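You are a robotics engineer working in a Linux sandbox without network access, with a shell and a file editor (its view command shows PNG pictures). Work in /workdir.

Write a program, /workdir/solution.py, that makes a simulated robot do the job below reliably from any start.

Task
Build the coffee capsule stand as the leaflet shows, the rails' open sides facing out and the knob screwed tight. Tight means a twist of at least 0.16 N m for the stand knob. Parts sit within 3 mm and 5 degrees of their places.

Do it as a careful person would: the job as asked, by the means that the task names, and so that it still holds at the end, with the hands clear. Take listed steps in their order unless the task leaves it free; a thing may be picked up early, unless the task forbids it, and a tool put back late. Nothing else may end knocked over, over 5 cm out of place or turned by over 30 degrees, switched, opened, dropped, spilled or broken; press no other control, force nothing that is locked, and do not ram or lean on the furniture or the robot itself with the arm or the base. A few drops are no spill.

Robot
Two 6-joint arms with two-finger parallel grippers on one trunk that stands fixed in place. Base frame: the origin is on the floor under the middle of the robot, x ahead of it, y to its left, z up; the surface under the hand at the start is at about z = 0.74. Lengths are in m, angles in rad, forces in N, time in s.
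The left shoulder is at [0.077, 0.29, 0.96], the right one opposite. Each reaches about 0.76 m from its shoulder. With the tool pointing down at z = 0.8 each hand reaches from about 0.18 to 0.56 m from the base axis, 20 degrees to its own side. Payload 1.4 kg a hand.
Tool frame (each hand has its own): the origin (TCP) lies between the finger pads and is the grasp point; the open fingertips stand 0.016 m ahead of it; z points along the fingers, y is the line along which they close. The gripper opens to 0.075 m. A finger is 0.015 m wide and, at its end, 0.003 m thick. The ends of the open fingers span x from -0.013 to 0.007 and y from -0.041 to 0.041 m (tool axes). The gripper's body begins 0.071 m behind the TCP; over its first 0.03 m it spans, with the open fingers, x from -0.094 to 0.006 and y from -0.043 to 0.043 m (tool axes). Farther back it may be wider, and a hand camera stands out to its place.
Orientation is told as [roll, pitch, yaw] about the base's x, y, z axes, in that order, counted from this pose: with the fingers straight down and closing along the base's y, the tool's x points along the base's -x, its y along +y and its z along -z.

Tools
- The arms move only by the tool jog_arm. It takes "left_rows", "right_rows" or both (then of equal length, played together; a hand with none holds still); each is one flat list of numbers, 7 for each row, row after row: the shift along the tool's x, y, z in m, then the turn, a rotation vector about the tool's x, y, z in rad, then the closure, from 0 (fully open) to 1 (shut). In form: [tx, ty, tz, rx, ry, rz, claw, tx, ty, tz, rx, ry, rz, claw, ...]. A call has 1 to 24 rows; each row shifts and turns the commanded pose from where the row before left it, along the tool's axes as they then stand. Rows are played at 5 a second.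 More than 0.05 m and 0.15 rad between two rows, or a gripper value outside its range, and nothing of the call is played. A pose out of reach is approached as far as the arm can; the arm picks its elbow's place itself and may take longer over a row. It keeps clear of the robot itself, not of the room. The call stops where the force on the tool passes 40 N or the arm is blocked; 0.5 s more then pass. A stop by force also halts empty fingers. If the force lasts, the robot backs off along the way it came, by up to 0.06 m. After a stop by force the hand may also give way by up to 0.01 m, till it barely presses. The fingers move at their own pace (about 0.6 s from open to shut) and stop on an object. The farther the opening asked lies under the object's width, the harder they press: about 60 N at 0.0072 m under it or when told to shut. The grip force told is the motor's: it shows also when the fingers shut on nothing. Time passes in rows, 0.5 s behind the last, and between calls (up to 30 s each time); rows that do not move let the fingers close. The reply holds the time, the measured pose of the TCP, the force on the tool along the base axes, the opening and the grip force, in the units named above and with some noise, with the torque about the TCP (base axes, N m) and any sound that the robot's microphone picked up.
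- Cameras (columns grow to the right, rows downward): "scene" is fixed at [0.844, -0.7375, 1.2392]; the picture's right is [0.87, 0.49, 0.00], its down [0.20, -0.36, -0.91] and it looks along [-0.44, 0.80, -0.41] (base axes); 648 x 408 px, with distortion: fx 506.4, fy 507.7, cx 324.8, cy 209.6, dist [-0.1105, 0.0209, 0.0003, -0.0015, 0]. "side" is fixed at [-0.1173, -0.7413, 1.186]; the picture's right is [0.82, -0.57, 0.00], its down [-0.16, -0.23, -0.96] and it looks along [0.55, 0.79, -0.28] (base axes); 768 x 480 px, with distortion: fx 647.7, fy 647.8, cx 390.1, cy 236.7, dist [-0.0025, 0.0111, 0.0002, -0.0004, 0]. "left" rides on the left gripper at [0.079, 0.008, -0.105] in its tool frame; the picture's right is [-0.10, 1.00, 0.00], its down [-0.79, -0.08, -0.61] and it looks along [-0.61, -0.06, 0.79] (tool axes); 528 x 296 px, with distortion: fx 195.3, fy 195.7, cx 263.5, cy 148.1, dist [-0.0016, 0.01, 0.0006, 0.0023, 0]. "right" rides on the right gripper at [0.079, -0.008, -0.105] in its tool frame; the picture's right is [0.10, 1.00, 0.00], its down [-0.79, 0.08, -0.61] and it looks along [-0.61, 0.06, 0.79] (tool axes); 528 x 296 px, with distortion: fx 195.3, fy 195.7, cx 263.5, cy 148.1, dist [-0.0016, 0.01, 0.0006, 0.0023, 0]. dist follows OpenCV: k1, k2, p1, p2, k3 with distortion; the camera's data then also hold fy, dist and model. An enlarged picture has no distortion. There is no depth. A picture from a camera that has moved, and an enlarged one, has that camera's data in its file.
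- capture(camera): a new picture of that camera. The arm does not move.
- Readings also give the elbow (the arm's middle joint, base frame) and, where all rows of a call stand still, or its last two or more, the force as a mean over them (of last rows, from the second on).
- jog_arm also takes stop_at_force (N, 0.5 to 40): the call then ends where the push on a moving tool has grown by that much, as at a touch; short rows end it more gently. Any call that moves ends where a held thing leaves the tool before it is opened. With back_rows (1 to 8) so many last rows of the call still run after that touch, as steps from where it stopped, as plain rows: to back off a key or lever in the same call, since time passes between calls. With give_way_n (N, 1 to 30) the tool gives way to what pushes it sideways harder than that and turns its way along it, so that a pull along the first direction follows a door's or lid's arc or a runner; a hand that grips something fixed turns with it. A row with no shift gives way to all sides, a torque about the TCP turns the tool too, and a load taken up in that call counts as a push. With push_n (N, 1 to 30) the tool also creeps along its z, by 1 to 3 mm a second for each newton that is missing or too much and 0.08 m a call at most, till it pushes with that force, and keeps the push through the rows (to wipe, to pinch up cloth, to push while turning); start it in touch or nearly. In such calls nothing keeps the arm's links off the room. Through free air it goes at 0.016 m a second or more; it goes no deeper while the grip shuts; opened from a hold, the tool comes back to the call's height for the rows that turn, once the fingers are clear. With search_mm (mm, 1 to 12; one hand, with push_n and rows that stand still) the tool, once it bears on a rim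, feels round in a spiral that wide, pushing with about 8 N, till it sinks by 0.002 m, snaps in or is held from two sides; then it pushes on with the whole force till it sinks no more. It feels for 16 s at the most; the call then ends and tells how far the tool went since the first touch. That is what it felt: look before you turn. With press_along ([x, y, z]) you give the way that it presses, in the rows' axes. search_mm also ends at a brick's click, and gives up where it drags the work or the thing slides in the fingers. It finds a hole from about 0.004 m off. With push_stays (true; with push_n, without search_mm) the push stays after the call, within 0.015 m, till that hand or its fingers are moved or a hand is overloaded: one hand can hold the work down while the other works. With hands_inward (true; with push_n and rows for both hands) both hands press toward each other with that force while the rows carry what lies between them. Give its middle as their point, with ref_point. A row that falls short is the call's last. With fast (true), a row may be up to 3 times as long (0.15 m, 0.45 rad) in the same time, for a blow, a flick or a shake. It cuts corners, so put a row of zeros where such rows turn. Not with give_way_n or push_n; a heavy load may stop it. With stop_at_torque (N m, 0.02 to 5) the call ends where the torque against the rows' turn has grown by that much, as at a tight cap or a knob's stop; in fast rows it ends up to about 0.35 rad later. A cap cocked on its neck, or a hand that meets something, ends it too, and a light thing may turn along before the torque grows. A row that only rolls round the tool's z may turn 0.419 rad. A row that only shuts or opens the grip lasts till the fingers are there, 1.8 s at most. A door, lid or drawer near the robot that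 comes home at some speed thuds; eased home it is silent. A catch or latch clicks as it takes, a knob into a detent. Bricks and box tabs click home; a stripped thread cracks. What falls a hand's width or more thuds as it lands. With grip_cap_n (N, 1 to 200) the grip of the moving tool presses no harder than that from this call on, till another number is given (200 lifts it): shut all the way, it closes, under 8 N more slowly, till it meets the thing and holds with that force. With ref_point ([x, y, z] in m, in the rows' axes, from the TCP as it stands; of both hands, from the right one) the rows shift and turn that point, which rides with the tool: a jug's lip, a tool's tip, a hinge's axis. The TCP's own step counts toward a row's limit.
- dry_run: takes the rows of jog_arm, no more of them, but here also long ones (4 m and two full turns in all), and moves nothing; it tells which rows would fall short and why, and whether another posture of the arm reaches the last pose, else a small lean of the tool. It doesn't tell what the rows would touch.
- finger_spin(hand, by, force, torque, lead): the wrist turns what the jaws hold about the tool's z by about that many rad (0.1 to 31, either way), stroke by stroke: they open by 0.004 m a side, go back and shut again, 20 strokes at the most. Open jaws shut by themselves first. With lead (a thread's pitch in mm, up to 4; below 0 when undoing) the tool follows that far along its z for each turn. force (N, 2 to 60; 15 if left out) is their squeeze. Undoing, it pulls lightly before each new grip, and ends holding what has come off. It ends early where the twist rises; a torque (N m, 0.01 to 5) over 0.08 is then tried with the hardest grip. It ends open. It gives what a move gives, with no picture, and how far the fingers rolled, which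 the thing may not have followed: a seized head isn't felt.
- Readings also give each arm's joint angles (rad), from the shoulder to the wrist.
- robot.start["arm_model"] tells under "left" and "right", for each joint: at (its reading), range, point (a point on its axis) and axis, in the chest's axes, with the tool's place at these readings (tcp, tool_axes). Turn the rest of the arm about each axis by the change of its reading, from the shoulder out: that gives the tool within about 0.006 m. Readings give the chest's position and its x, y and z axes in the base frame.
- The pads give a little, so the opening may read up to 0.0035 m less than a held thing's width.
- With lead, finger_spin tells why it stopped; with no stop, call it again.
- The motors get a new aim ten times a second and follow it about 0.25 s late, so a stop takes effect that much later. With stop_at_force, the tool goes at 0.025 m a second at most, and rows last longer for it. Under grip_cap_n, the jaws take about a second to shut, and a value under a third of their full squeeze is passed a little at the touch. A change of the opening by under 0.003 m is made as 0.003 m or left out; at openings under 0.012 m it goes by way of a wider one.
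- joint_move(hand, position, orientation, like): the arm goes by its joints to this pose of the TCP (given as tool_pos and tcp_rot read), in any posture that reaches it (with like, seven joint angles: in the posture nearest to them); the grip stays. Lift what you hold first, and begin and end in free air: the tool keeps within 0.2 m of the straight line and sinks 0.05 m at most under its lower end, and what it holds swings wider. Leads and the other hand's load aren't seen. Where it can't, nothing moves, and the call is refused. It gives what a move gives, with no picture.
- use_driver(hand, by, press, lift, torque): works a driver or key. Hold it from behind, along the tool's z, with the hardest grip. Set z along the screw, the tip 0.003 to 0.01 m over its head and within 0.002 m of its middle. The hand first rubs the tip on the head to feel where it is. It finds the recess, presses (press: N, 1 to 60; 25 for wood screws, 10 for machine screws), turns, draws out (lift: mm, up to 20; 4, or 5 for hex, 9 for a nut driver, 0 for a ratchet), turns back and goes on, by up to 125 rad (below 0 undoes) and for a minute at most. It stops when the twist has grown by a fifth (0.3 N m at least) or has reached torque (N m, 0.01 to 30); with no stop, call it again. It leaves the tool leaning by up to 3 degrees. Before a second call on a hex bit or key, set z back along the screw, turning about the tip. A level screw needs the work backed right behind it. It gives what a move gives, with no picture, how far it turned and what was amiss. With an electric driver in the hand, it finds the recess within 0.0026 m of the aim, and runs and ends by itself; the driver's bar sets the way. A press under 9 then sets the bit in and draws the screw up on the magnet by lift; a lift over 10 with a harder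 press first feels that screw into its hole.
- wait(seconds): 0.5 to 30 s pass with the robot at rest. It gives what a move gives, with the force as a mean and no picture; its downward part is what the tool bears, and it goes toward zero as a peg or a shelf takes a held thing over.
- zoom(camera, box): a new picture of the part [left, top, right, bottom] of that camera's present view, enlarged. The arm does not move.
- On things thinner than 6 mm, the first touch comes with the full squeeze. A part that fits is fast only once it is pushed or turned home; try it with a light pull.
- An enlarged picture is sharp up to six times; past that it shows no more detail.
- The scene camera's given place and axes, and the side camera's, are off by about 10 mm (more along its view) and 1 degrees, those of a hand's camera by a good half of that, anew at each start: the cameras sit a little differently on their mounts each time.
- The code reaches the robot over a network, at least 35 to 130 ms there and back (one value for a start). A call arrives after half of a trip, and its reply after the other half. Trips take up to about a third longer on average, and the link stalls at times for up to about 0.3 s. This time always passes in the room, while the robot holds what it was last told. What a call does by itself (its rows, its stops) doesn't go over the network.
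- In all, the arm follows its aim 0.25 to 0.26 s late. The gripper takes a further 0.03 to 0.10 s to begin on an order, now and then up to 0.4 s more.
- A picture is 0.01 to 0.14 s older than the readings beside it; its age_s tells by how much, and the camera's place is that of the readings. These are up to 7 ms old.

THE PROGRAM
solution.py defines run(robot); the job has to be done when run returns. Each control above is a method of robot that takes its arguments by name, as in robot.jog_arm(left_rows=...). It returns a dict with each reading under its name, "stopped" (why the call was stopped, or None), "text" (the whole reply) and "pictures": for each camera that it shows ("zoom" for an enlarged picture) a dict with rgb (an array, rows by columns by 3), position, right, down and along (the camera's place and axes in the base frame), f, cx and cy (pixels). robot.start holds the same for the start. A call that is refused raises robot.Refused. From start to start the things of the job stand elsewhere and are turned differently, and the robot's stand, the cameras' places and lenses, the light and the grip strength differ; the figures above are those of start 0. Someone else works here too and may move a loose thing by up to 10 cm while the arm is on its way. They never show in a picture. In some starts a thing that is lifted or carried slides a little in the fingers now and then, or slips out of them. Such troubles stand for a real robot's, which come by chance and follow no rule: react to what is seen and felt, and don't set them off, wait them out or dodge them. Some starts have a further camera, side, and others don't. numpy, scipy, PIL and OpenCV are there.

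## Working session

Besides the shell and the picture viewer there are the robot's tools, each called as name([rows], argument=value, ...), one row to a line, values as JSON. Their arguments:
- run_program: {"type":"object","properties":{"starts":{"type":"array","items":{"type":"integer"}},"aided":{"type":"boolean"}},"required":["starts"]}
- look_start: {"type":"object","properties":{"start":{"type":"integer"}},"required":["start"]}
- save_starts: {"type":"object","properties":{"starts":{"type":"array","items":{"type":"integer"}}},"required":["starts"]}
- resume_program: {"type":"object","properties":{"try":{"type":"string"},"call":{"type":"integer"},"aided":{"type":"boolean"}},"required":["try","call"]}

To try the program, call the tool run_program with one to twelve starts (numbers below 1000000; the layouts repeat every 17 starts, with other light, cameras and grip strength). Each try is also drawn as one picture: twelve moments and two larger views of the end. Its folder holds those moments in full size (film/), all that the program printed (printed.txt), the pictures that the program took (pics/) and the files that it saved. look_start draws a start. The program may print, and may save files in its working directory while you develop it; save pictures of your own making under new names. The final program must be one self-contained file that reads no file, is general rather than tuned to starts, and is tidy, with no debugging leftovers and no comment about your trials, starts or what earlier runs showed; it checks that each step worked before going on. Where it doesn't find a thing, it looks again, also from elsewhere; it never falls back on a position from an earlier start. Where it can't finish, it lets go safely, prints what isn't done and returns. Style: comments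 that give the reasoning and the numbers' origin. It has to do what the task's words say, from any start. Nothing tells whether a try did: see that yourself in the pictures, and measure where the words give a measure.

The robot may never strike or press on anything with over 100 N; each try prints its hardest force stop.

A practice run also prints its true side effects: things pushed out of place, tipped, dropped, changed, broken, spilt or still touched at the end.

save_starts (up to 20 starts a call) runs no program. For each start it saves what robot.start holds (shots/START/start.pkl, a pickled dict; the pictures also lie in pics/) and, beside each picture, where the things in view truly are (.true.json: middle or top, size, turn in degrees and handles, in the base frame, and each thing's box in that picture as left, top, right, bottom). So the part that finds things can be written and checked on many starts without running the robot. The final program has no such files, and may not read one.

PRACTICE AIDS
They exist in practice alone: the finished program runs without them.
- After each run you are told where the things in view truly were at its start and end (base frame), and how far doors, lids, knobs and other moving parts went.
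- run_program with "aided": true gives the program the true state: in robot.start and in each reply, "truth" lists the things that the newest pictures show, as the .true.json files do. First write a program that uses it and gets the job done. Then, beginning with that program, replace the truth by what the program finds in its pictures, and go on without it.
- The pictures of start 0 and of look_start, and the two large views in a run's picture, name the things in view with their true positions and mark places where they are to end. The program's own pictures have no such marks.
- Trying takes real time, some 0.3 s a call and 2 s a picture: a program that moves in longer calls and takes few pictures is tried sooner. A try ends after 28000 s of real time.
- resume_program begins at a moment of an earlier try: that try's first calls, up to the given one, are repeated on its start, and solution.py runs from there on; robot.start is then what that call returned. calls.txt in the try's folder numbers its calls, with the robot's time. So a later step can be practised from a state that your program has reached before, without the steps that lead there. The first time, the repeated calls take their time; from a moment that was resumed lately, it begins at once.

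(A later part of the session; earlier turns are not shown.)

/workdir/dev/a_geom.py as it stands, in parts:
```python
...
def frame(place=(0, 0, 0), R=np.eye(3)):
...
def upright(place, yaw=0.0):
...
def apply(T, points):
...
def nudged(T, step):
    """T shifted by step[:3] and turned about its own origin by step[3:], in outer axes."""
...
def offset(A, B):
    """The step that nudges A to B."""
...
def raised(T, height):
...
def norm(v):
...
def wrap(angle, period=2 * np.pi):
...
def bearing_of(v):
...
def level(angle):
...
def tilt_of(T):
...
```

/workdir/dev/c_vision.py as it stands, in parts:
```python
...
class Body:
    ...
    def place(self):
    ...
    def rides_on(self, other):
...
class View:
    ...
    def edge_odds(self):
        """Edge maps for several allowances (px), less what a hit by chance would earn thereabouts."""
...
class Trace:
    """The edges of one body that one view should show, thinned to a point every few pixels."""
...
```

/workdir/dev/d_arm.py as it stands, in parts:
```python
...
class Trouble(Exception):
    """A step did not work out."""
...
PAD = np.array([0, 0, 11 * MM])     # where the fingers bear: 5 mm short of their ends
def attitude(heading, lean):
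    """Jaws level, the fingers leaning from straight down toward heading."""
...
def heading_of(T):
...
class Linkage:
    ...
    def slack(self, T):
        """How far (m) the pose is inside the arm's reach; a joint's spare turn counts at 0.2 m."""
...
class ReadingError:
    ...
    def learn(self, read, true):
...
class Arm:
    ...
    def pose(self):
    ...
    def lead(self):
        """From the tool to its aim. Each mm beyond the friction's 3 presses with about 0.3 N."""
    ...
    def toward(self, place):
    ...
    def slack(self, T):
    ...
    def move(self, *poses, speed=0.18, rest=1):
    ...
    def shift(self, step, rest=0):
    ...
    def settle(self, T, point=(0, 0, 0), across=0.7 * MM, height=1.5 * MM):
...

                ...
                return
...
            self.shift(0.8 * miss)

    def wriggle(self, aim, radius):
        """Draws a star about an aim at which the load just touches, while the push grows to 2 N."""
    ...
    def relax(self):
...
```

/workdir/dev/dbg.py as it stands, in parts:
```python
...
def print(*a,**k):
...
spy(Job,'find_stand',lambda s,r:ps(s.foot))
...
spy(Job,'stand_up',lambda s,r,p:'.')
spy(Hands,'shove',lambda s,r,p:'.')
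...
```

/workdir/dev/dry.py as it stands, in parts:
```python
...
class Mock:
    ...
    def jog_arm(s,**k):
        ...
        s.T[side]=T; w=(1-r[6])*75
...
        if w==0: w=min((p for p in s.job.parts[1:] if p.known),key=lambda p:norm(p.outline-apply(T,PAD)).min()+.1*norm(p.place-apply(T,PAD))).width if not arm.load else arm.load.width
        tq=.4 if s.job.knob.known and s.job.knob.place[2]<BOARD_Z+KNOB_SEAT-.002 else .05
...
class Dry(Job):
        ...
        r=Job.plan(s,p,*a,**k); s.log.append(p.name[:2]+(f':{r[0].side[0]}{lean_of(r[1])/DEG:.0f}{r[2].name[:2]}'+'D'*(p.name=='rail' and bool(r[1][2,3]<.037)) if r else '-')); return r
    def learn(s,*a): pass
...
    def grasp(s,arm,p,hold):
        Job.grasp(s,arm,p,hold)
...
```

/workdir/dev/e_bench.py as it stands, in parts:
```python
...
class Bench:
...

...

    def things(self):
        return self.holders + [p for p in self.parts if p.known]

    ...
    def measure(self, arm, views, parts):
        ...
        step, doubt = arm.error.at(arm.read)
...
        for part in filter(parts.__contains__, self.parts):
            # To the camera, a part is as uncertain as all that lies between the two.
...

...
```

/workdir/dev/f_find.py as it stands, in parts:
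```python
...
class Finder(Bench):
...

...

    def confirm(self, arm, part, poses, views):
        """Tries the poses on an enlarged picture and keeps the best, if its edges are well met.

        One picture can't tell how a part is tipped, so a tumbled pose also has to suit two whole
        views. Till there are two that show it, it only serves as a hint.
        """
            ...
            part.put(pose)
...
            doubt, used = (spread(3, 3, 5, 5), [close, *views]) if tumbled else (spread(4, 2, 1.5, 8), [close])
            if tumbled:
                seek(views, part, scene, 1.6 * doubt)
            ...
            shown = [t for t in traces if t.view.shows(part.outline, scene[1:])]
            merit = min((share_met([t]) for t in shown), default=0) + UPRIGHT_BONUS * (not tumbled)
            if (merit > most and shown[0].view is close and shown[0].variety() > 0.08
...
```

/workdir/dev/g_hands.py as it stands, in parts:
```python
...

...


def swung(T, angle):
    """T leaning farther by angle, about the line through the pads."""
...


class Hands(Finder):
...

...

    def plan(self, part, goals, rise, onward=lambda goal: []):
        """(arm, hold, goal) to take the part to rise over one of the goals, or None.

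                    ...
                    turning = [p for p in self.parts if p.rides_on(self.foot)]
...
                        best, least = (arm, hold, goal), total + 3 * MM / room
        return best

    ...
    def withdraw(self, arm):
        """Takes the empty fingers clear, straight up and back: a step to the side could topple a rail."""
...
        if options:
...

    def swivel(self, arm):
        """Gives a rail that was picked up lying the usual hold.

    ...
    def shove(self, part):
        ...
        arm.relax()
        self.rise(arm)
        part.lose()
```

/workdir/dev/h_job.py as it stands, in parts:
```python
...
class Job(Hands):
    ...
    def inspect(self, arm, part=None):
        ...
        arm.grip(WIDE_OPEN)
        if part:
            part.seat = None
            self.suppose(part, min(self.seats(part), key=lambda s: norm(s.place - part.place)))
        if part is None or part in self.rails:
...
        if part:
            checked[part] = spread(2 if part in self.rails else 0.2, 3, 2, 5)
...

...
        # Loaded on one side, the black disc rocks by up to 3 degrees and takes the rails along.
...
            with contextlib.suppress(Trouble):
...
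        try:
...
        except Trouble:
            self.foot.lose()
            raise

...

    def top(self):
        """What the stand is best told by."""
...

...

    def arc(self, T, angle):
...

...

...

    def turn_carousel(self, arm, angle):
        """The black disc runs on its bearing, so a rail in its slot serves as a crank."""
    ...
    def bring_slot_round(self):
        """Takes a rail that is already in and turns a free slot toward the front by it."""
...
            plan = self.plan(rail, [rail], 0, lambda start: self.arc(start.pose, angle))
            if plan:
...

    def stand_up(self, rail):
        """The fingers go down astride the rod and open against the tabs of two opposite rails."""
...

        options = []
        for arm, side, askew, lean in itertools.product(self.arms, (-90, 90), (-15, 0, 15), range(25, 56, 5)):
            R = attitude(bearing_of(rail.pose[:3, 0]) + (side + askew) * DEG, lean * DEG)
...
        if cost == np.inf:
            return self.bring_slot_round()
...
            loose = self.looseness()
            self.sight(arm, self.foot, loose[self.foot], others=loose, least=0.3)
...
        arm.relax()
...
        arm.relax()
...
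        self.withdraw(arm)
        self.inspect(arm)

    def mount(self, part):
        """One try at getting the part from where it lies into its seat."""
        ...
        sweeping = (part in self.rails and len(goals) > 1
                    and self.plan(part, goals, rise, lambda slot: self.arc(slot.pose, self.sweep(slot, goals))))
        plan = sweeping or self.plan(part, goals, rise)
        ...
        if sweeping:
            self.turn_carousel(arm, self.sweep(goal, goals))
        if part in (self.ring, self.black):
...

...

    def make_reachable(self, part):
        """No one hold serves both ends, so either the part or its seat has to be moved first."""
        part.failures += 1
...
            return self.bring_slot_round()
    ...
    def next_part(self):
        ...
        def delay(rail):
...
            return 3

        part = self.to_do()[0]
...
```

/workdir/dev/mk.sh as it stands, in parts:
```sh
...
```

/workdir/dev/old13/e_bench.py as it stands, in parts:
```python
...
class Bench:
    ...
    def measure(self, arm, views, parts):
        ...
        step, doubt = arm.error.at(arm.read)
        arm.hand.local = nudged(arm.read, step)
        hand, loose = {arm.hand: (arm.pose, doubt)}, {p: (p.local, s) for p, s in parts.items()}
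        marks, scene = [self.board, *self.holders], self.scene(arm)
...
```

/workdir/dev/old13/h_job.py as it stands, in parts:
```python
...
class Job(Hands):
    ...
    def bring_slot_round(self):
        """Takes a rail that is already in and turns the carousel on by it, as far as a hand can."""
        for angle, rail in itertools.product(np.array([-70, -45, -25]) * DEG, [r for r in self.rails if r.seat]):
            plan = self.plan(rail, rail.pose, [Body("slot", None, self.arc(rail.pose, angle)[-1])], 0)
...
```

View /workdir/v/a.png

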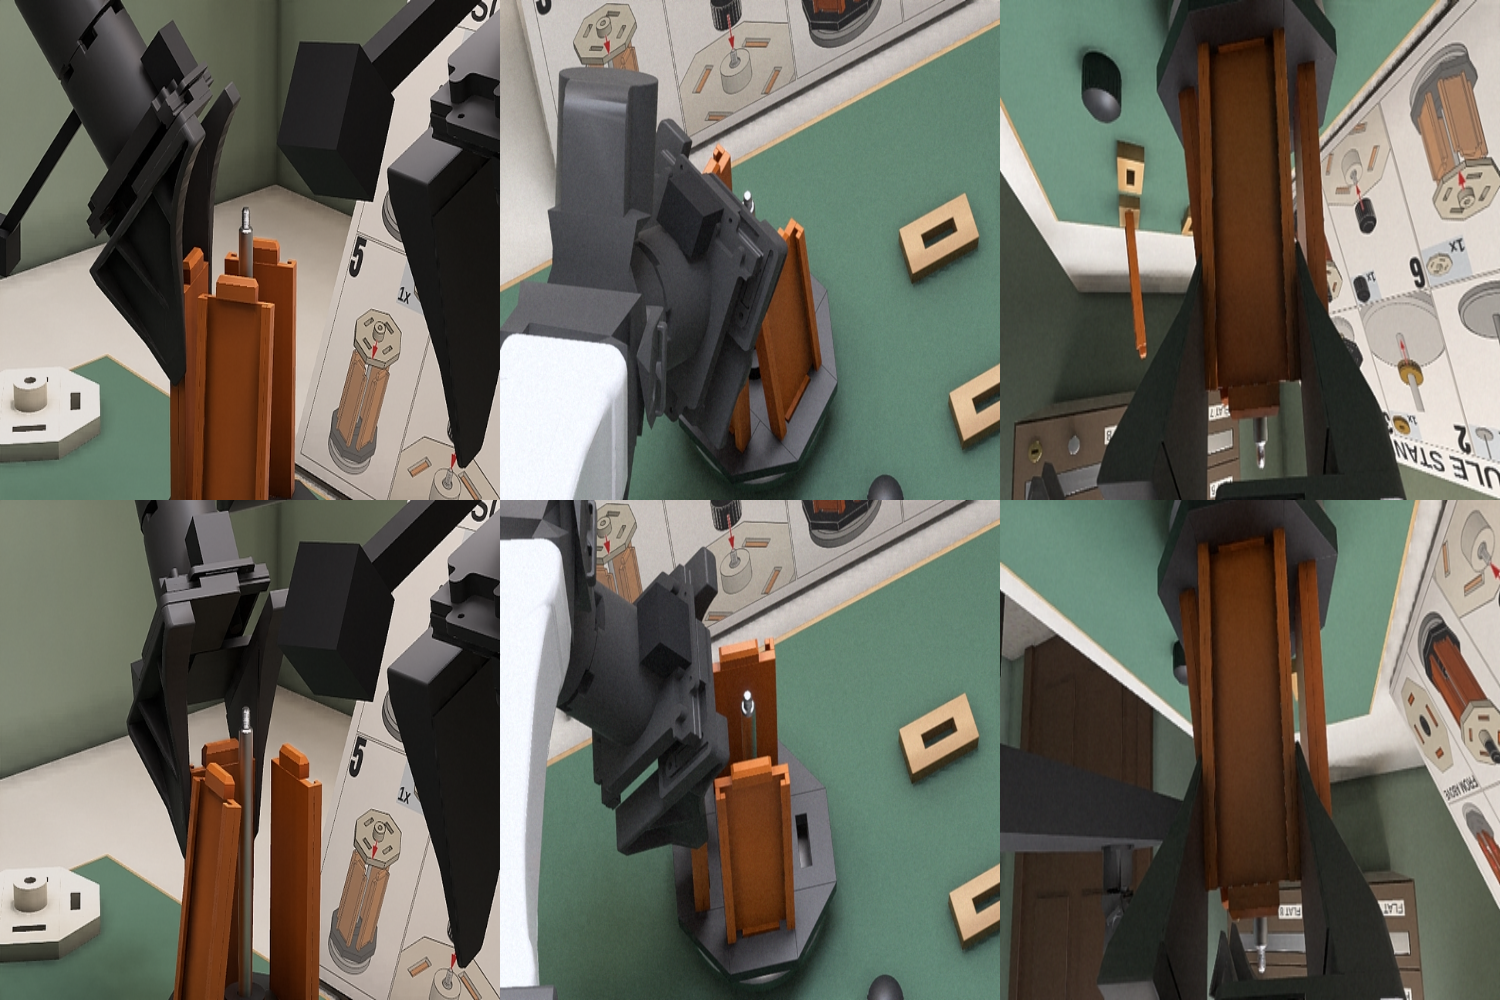

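```bash
cd /workdir; python3 - <<'E'
import re,glob,numpy as np
L=[]
for f in glob.glob('runs/0[12]*/log.txt'):
    for l in open(f):
        m=re.search(r'\] grasp . lead \[([^\]]*)\]',l)
        if m: L.append(round(float(np.linalg.norm([float(x) for x in m[1].split()])),1))
print(len(L),np.median(L),sorted(L)[-10:])
E
cd dev && python3 - <<'E'
from ed import sub
sub('e_bench.py',
('''        arm.hand.local = nudged(arm.read, step)
        hand, loose''','''        for part in filter(parts'''),
'''        expected, marks, scene = nudged(arm.read, step), [self.board, *self.holders], self.scene(arm)
        hand, loose, fits = {arm.hand: (expected, doubt)}, {}, []
        # A short reach may miss the right edges, and a long one may catch wrong ones.
        for reaches, bonus in (((8, 5, 3, 2), 0.02), ((20, 14, 8, 5, 3, 2), 0)):
            arm.hand.local = expected
            fits.append((share_met(fit(views[:1], marks, scene, hand, reaches)) + bonus, arm.pose))
        arm.hand.local = max(fits, key=lambda f: f[0])[1]
''',
'''    def things(self):''','''    def in_holder(self, pose):
        """Tells if a rail at that pose stands in one of the holders."""
        return tilt_of(pose) < 10 * DEG and any(norm(pose[:2, 3] - h.place[:2]) < 0.012 for h in self.holders)

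    def things(self):''')
sub('d_arm.py','''                return
            self.shift(0.8 * miss)
''','''                return
            if norm(self.lead[:3]) > 0.022:     # about 6 N: twice what friction and a load account for
                self.relax()
                raise Trouble(f"something is in the {self.side} hand's way")
            self.shift(0.8 * miss)
''')
sub('f_find.py',
'''    def confirm(self, arm, part, poses, views):''','''    def is_tumbled(self, part, pose):
        """The part is tipped, or it is a rail that stands neither in a holder nor in a slot."""
        if part not in self.rails or tilt_of(pose) > 5 * DEG:
            return tilt_of(pose) > 5 * DEG
        return not (self.in_holder(pose) or abs(pose[2, 3] - BOARD_Z - BLACK_SEAT - PLATE - RAIL_HALF) < 3 * MM)

    def confirm(self, arm, part, poses, views):''',
'''so a tipped pose also has to suit two whole
        views.''','''so a tumbled pose also has to suit two whole
        views.''',
'tipped = tilt_of(pose) > 5 * DEG','tumbled = self.is_tumbled(part, pose)','if tipped else','if tumbled else','if tipped:','if tumbled:','(not tipped)','(not tumbled)')
sub('g_hands.py',
'''def swung(T, angle):''','''def drawn_back(T, up, back):
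    return frame(up * UP - back * level(heading_of(T))) @ T


def swung(T, angle):''',
'''                    if all(self.room_at(arm, part, T, gap, turning) > 6 * MM for T in later):
''','''                    if (all(self.room_at(arm, part, T, gap, turning) > 6 * MM for T in later)
                            and (part not in self.rails or self.can_leave_rail(arm, [end, *later][-1]))):
''',
'''    def plan(self, part, goals''','''    def can_leave_rail(self, arm, T):
        """The arm has the reach to take the fingers off over the rail's top, or backward."""
        return max(arm.slack(drawn_back(T, *way)) for way in ((0.07, 0), (0.01, 0.03))) > 0.008

    def plan(self, part, goals''',
('''        self.rise(arm)
        start, back = arm.pose''','''    def swivel(self, arm):'''),'''        start, options = arm.pose, []
        for up in itertools.takewhile(lambda up: arm.slack(raised(start, up)) > 0.003, np.arange(0.01, 0.075, 0.015)):
            way = list(itertools.takewhile(lambda T: arm.slack(T) > 0.003,
                                           (drawn_back(start, up, back) for back in np.arange(0, 0.035, 0.01))))
            rooms = [self.clearance(arm, T) for T in way]
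            # 15 mm of room is enough; of the ways that give it, the plain 4 cm rise is the best.
            options += [(abs(up - 0.04) + 0.02 * k - 30 * min(room, 0.015), way[0], way[k])
                        for k, room in enumerate(rooms) if min(rooms[:k + 1]) > rooms[0] - 1 * MM]
        if options:
            arm.move(*min(options, key=lambda option: option[0])[1:], speed=0.05)

''')
sub('h_job.py',
('''    def in_holder(self, part):''','''    def make_reachable'''),'''    def ready(self, part):
        """Tells if the part is a rail that can be taken from a holder."""
        return part in self.rails and self.in_holder(part.pose) and bool(self.picks(part, self.working_holds(part)))

''',
'if self.in_holder(part) and self.takeable(part):','if self.ready(part):',
'''            if not self.takeable(rail):
                return 3
            return 0 if self.in_holder(rail) else np.sign(norm((rail.outline - self.foot.place)[:, :2]).min() - 0.07)
''','''            if rail.known and self.in_holder(rail.pose):
                return 0 if self.ready(rail) else 3
            if rail.known and self.makeshift_picks(rail):
                return np.sign(norm((rail.outline - self.foot.place)[:, :2]).min() - 0.07)
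            return 3
''',
('''        if part is None or part in self.rails:
            # Loaded''','''        if part:
            checked[part]'''),'''        if part is None or part in self.rails:
            self.sight_stand(arm)
        # Once the cream disc is known to be on, the rails are captive.
        checked = {r: spread(1, 0.5, 1, 2) for r in self.rails if r.seat and (part is self.cream or not self.cream.seat)}
''',
'''    def top(self):''','''    def sight_stand(self, arm):
        # Loaded on one side, the black disc rocks by up to 3 degrees and takes the rails along.
        top, loose = self.top(), {p: 3 * doubt for p, doubt in self.looseness().items()}
        if top is self.black:
            with contextlib.suppress(Trouble):
                return self.sight(arm, top, loose[top], others=loose, least=0.85)
            self.find_turn(arm)
        try:
            return self.sight(arm, top, loose[top], others=loose, least=0.45)
        except Trouble:
            self.foot.lose()
            raise

    def find_turn(self, arm):
        """The carousel may have spun. The disc's outline repeats every 45 degrees, so the rails count too."""
        riders = [p for p in self.parts if p.rides_on(self.black)]
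        view, scene, start, turns = arm.picture(self.foot.outline), self.scene(arm), self.black.local, []
        fine = np.arange(-3, 3.1, 1.5) * DEG
        for coarse in np.arange(-180, 180, 7.5) * DEG:
            self.black.local = upright((0, 0, 0), coarse) @ start
            support = sum(Trace(view, p, scene).support(view.edge_odds[3], np.array([self.spun(p.pose, a) for a in fine]))
                          for p in riders)
            turns.append((support.max() - 0.02 * abs(coarse), coarse + fine[support.argmax()]))
        self.black.local = upright((0, 0, 0), max(turns)[1]) @ start

    def top(self):''',
('''    def arc(self, T, angle):''','''    def turn_carousel'''),'''    def spun(self, T, angle):
        """T turned round the rod."""
        return upright(self.foot.place, angle) @ frame(-self.foot.place) @ T

    def arc(self, T, angle):
        return [self.spun(T, a) for a in np.linspace(0, angle, int(abs(angle) / 0.125) + 2)[1:]]

    def turn_to_front(self, slot):
        """The turn after which the slot faces the right arm, which fetches the rails."""
        return wrap(self.right.toward(self.foot.place) - bearing_of(slot.pose[:3, 0]))

    def sweep(self, slot, slots):
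        """How far to turn a rail in that slot, so that it and the next free slot flank the front."""
        behind = [wrap(self.turn_to_front(slot) - self.turn_to_front(s)) for s in slots if s is not slot]
        nearest = min(behind, key=lambda angle: abs(angle - 10 * DEG))
        return self.turn_to_front(slot) - np.sign(nearest) * 45 * DEG

''',
'self.sweep(slot))))','self.sweep(slot, goals))))','self.sweep(goal))','self.sweep(goal, goals))',
('''        for angle, rail in itertools.product(np.array([-70''','''            plan = self.plan(rail'''),
'''        wanted = min(map(self.turn_to_front, self.seats(self.rails[0])), key=abs, default=-45 * DEG)
        angles = np.copysign(np.clip(abs(wanted), 25 * DEG, np.array([90, 70, 45, 25]) * DEG), wanted)
        cranks = [r for r in self.rails if r.seat]
        for angle, rail in itertools.product(dict.fromkeys([*angles, -angles[2]]), cranks):
''',
'turns the carousel on by it, as far as a hand can.','turns a free slot toward the front by it.',
('''    def stand_up(self, rail):''','''    def mount(self, part):'''),'''    def stand_up(self, rail):
        """The fingers go down astride the rod and open against the tabs of two opposite rails."""
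        def astride(height):
            return frame(self.foot.place + height * UP - R @ PAD, R)

        options = []
        for arm, side, askew, lean in itertools.product(self.arms, (-90, 90), (-15, 0, 15), range(25, 56, 5)):
            R = attitude(bearing_of(rail.pose[:3, 0]) + (side + askew) * DEG, lean * DEG)
            options.append((self.strain(arm, astride(ROD_TOP + 0.025)) + abs(askew) / 15, arm, R))
        cost, arm, R = min(options, key=lambda option: option[0])
        if cost == np.inf:
            return self.bring_slot_round()
        if arm is not self.busy:
            self.inspect(arm)       # from close by, too little of the board shows to place a hand
        arm.grip(40)
        self.travel(arm, astride(ROD_TOP + 0.02))
        for height in (ROD_TOP + 0.005, ROD_TOP - 0.012):
            loose = self.looseness()
            self.sight(arm, self.foot, loose[self.foot], others=loose, least=0.3)
            arm.settle(astride(height), across=1 * MM)
        # The fingertips are now just over the tabs. A light grip finds the rod and centres the hand.
        arm.grip(0, 8)
        if not 5 < arm.opening < 12:
            arm.grip(40)
            raise Trouble("the rod is not between the fingers")
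        arm.relax()
        arm.grip(17)        # 3.5 mm off the rod, and as much off a leaning rail
        between_tabs = raised(arm.pose, astride(CREAM_SEAT + 6 * MM)[2, 3] - arm.pose[2, 3])
        arm.shift(offset(arm.pose, between_tabs))
        arm.settle(between_tabs, across=1.5 * MM)
        if offset(arm.pose, between_tabs)[2] < -4 * MM:
            raise Trouble("the fingers do not get between the rails")
        arm.relax()
        for gap in (40, 63):        # the backs of the fingers end 1 mm short of upright rails
            arm.grip(gap, 10)
        self.withdraw(arm)
        self.inspect(arm)

''')
sub('dry.py','''    def learn(s,*a): pass
''','''    def learn(s,*a): pass
    def withdraw(s,arm):
        Job.withdraw(s,arm); c=s.clearance(arm,arm.pose)
        if c<.011: s.log.append(f'!{c/MM:.0f}')
''','''        if w==0: w=min(''','''        if w==0 and k.get('grip_cap_n',8)==8 and not arm.load and norm(apply(T,PAD)[:2]-s.job.foot.place[:2])<.004: w=10
        if w==0: w=min(''')
sub('dbg.py',"spy(Job,'stand_up'","spy(Job,'find_turn',lambda s,r,a:ps(s.black))\nspy(Job,'stand_up'")
E
cd ..; ./dryall
```

```text
184 2.2 [7.1, 7.7, 9.4, 9.5, 9.9, 13.2, 13.7, 15.5, 15.7, 21.1]
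0 ok 275 16s ack 3 play<move<rise<start_thread be:r35 bl:l40 ra:r40Dx4 upr upl cr:l40 kn:l35se
1 ok 274 14s ack 12  be:r35 bl:r40 ra:r25D ra:r40D ra:r30 ra:r40D upr upl cr:l40 kn:l40se
2 ok 277 17s ack 2 play<move<leave_knob<screw be:l35 bl:r45 ra:r40Dx3 ra:r45D upr upl cr:l45 kn:r40se
3 ok 276 16s ack 21  be:r35 bl:r45 ra:r35D ra:r40Dx3 upr upl cr:l40 kn:r50se
4 ok 274 14s ack 19  be:r35 bl:r40 ra:r35D ra:r40Dx3 uprx2 cr:l45 kn:r40se
5 ok 292 19s ack 21  be- Gl-15 put25 be:r35 bl:l35 ra:r35D ra:r40Dx3 upr upl cr:l40 kn:r40se
6 ok 274 16s ack 23  be:r35 bl:r40 ra:r35D ra:r40Dx3 uprx2 cr:l45 kn:r40se
7 ok 277 15s ack 4 play<move<rise<start_thread be:l35 bl:l40 ra:r35D ra:r40Dx3 upr upl cr:l40 kn:r40se
8 ok 277 14s ack 4 play<move<rise<start_thread be:r35 bl:l45 ra:r40Dx4 upr upl cr:l50 kn:r40se
9 ok 291 18s ack 21  be- Gl-15 put25 be:r35 bl:l40 ra:r40Dx4 upr upl cr:l40 kn:r40se
10 ok 277 14s ack -6 play<move<leave_knob<start_thread be:r35 bl:l35 ra:r25D ra:r40D ra:r30 ra:r40D upr upl cr:l35 kn:r45se
11 ok 274 18s ack 8  be:l35 bl:l35 ra:l40D ra:r50Dx3 uplx2 cr:l40 kn:l40se
12 ok 275 16s ack 3 play<move<rise<start_thread be:l35 bl:l35 ra:r35D ra:r40Dx3 upr upl cr:l40 kn:l35se
13 ok 275 18s ack 20  be:l35 bl:l35 ra:l40D ra:r50Dx3 uplx2 cr:l40 kn:l40se
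14 ok 275 18s ack 12  be:r35 bl:r40 ra:r35D ra:r40Dx3 upr upl cr:l45 kn:r35se
15 ok 275 15s ack 19  be:l35 bl:l35 ra:r35D ra:r40Dx3 upr upl cr:l40 kn:l45se
16 ok 288 19s ack 20  be- Gr5 put0 be:r35 bl:r40 ra:r40Dx4 upr upl cr:r40 kn:r40se
```

```bash
cd /workdir/dev && ./mk.sh dbg.py && wc -l ../solution.py *.py && cat dbg.py
```

```text
  2402 ../solution.py
    90 a_geom.py
   232 b_shapes.py
   257 c_vision.py
   288 d_arm.py
   114 dbg.py
    47 drop.py
    90 dry.py
    33 drydrop.py
   245 e_bench.py
     8 ed.py
   222 f_find.py
   457 g_hands.py
   497 h_job.py
    30 k0.py
    31 rep.py
    17 show.py
    61 t1.py
    11 t10.py
    23 t11.py
    13 t12.py
    18 t13.py
    16 t14.py
    11 t15.py
     5 t16.py
    63 t2.py
    16 t3.py
    45 t4.py
    17 t5.py
    11 t6.py
    19 t7.py
    40 t8.py
     9 t9.py
    39 x1.py
    14 x2.py
    28 x3.py
    25 x4.py
    29 xs.py
  5573 total


# ======================= development aids (not part of the final program) =======================
import os, time, pickle
np.set_printoptions(precision=2,suppress=True,linewidth=200)
import builtins
def print(*a,**k):
    with open('log.txt','a') as f: builtins.print(*a,**k,file=f)
SC=np.r_[[MM]*3,[DEG]*3]
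class Abort(BaseException): pass
LIMIT=[6,1300]
class Spy:
    def __init__(s,r): s.r=r; s.start=r.start; s.Refused=r.Refused; s.n=0; s.bad=0; s.truth=r.start.get('truth'); s.t0=time.time()
    def __getattr__(s,name):
        def call(**k):
            if s.bad>LIMIT[0] or s.n>LIMIT[1]: raise Abort()
            s.n+=1; r=getattr(s.r,name)(**k)
            if r.get('truth'): s.truth=r['truth']
            if name!='zoom':
                x=[l for l in r['text'].split('\n') if not l.startswith(('left_','right_','chest','time_s','taken','head pan')) and 'joints allow' not in l and not l.startswith('stops so far')]
                if x: print(f'   [{s.n}] ',' | '.join(x)[:400])
            return r
        return call
def tru(word):
    return [(t['centre'],t.get('yaw'),t.get('tilt')) for t in SPY.truth or [] if word in t['name']]
def draw(view,traces):
    im=(255*(view.rgb/255.)**.8).astype(np.uint8)
    for t in traces:
        if t.view is view:
            for p,h in zip(t.pixels,t.hits()):
                x,y=np.round(p).astype(int)
                if 0<=x<im.shape[1] and 0<=y<im.shape[0]: im[y,x]=(0,255,255) if h else (255,0,255)
    return im
def snap(traces,tag=''):
    V=list(dict.fromkeys(t.view for t in traces)); os.makedirs('d',exist_ok=True)
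    if V:
        im=np.hstack([draw(v,traces) for v in V]); cv2.putText(im,f'{SPY.n} {tag}',(4,290),0,.5,(255,255,0),1); cv2.imwrite(f'd/{SPY.n:04d}{tag}.png',im[...,::-1])
def outside(cam,X,size,tag):
    p=SPY.start['pictures'].get(cam)
    if p is None: return
    c=apply(inv(campose0(p)),X); K=np.array([[p['f'],0,p['cx']],[0,p['fy'],p['cy']],[0,0,1]])
    (u,v)=cv2.projectPoints(c[None],np.zeros(3),np.zeros(3),K,np.array(p['dist'],float))[0].ravel(); r=size/2*p['f']/c[2]; h,w=p['rgb'].shape[:2]
    try: im=SPY.zoom(camera=cam,box=[max(0,u-r),max(0,v-r),min(w,u+r),min(h,v+r)])['pictures']['zoom']['rgb'].copy()
    except SPY.Refused: return
    os.makedirs('d',exist_ok=True); cv2.putText(im,f'{SPY.n} {tag}',(4,20),0,.6,(255,255,0),1); cv2.imwrite(f'd/o{SPY.n:04d}{tag}.png',im[...,::-1])
campose0=camera_pose

import traceback
np.set_printoptions(precision=1)
def st(arm): return f"{arm.side[0]} lead {arm.lead[:3]/MM} gap {arm.opening:.1f}"
def ps(p): return f'{p.name} {p.place/MM} tilt {tilt_of(p.pose)/DEG:.1f} yaw {bearing_of(p.pose[:3,0])/DEG:.0f}' if p.known else p.name+' lost'
def spy(cls,name,after):
    f=getattr(cls,name)
    def g(s,*a,**k):
        t=time.process_time(); r=f(s,*a,**k); x=after(s,r,*a); t=time.process_time()-t
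        if x: print(f'[{SPY.n}] {name}',' '.join(str(x).split()),f'({t:.0f}s)' if t>2 else '')
        return r
    setattr(cls,name,g)
_meas=Bench.measure
def bodies_of(s): return [s.board,*s.parts,s.left.hand,s.right.hand,s.left.camera,s.right.camera]
def record(s,arm,views,parts):
    B=bodies_of(s)
    with open('states.pkl','ab') as f: pickle.dump(dict(n=SPY.n,arm=arm.side,views=len(views),state=[(b.local,B.index(b.parent) if b.parent else None) for b in B],parts={B.index(p):d for p,d in parts.items()},
        load=[a.load and B.index(a.load) for a in s.arms],read=arm.read,err=arm.error.at(arm.read),opening=[a.opening for a in s.arms]),f)
def meas(s,arm,views,parts):
    record(s,arm,views,parts); T=arm.pose; P={p:p.local for p in parts or {}}; tr=_meas(s,arm,views,parts); snap(tr)
    names=list(dict.fromkeys(x.body for x in tr if x.body.name!='holder')); d=lambda a,b:'%.1f/%.1f'%(norm(offset(a,b)[:3])/MM,norm(offset(a,b)[3:])/DEG)
    print(f'  [{SPY.n}] look',arm.side[0],d(T,arm.pose),' '.join(f"{'*'*(b is arm.load)}{b.name[:5]}:{100*share_met(tr,b):.0f}"+(f'({d(P[b],b.local)})' if b in P else '') for b in names))
    if arm.load and 'swivel' in [f.name for f in traceback.extract_stack()]: print(f'[{SPY.n}] in hand lean {lean_of(inv(arm.load.local))/DEG:.0f} pad {apply(inv(arm.load.local),PAD)/MM} met {share_met(tr,arm.load):.2f}')
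    return tr
Bench.measure=meas
_fit=fit
def fit(views,bodies,*a):
    tr=_fit(views,bodies,*a)
    if traceback.extract_stack()[-2].name=='confirm' and tr:
        m=min(share_met([t]) for t in tr)
        if m>.65: print(f'  [{SPY.n}] try',ps(bodies[0]),f'{m:.2f}',len(tr)); snap(tr,f'c{m*100:.0f}')
    return tr
spy(Finder,'first_fix',lambda s,r,arm,*a:f'{r} {offset(arm.read,arm.pose)/SC} mat {arm.mat_colour}')
spy(Bench,'find_mount',lambda s,r,arm,v:f'{r} {offset(arm.told_mount,arm.camera.local)/SC}')
spy(Finder,'find_board',lambda s,r:f'{s.board.place/MM}')
spy(Finder,'search',lambda s,r,p,*a:ps(p))
spy(Hands,'plan',lambda s,r,p,*a:f'{p.name} '+(f'{r[0].side} lean {lean_of(r[1])/DEG:.0f} z {apply(r[1],PAD)[2]/MM:.0f} from {wrap(heading_of(p.pose@r[1]))/DEG:.0f} to {r[2].name} {wrap(heading_of(r[2].pose@r[1]))/DEG:.0f}' if r else 'NONE'))
spy(Hands,'grasp',lambda s,r,arm,p,h:st(arm)+f' off {offset(h,inv(p.local))/SC}')
spy(Hands,'lower',lambda s,r,arm,*a:f'{r/MM:.1f} '+st(arm))
spy(Job,'start_thread',lambda s,r,arm,*a:f'{s.knob.local[2,3]/MM:.1f}')
spy(Job,'find_stand',lambda s,r:ps(s.foot))
spy(Job,'find_turn',lambda s,r,a:ps(s.black))
spy(Job,'stand_up',lambda s,r,p:'.')
spy(Hands,'shove',lambda s,r,p:'.')
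spy(Hands,'put_aside',lambda s,r,arm:'.')
spy(Hands,'swivel',lambda s,r,arm:f'lean {lean_of(inv(arm.load.local))/DEG:.0f} pad {apply(inv(arm.load.local),PAD)/MM}')
spy(Hands,'landing',lambda s,r,arm,*a:f'{(r[:3,3]-s.board.place)/MM} tilt {tilt_of(r)/DEG:.0f} in hand {lean_of(inv(arm.load.local))/DEG:.0f}')
spy(Job,'turn_carousel',lambda s,r,arm,a:f'{a/DEG:.0f} '+st(arm))
spy(Job,'twist_read',lambda s,r,arm:f'{r} lead {arm.lead[5]/DEG:.1f} h {heading_of(arm.pose)/DEG:.1f} at {(s.knob.place-s.foot.place)/MM} F {arm.value("ft_force")}')
spy(Job,'tighten',lambda s,r,arm,f:f'{r:.2f} friction {f}')
spy(Job,'inspect',lambda s,r,arm,p=None:ps(p) if p else 'stand')
_bi=Job.sits_in
def bi(s,p,seat):
    r=_bi(s,p,seat); d=offset(seat.pose,p.pose)
    if r or (norm(d[:3])<.02 and (p in s.rails or abs(d[5])<(.8 if p is s.cream else .27))): print(f'[{SPY.n}] sits',p.name,r,d/SC)
    return r
Job.sits_in=bi
_ti=Trouble.__init__
def ti(s,*a):
    SPY.bad+=1; _ti(s,*a); print(f'[{SPY.n}] TROUBLE',*a,'<'.join(f.name for f in traceback.extract_stack()[-2:4:-1] if f.name!='g')[:90])
Trouble.__init__=ti
_run=run
def run(robot):
    global SPY
    SPY=Spy(robot)
    try: _run(SPY)
    except Abort: print('ABORT')
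    finally: print('cpu %.0f wall %.0f'%(time.process_time(),time.time()-SPY.t0))
```

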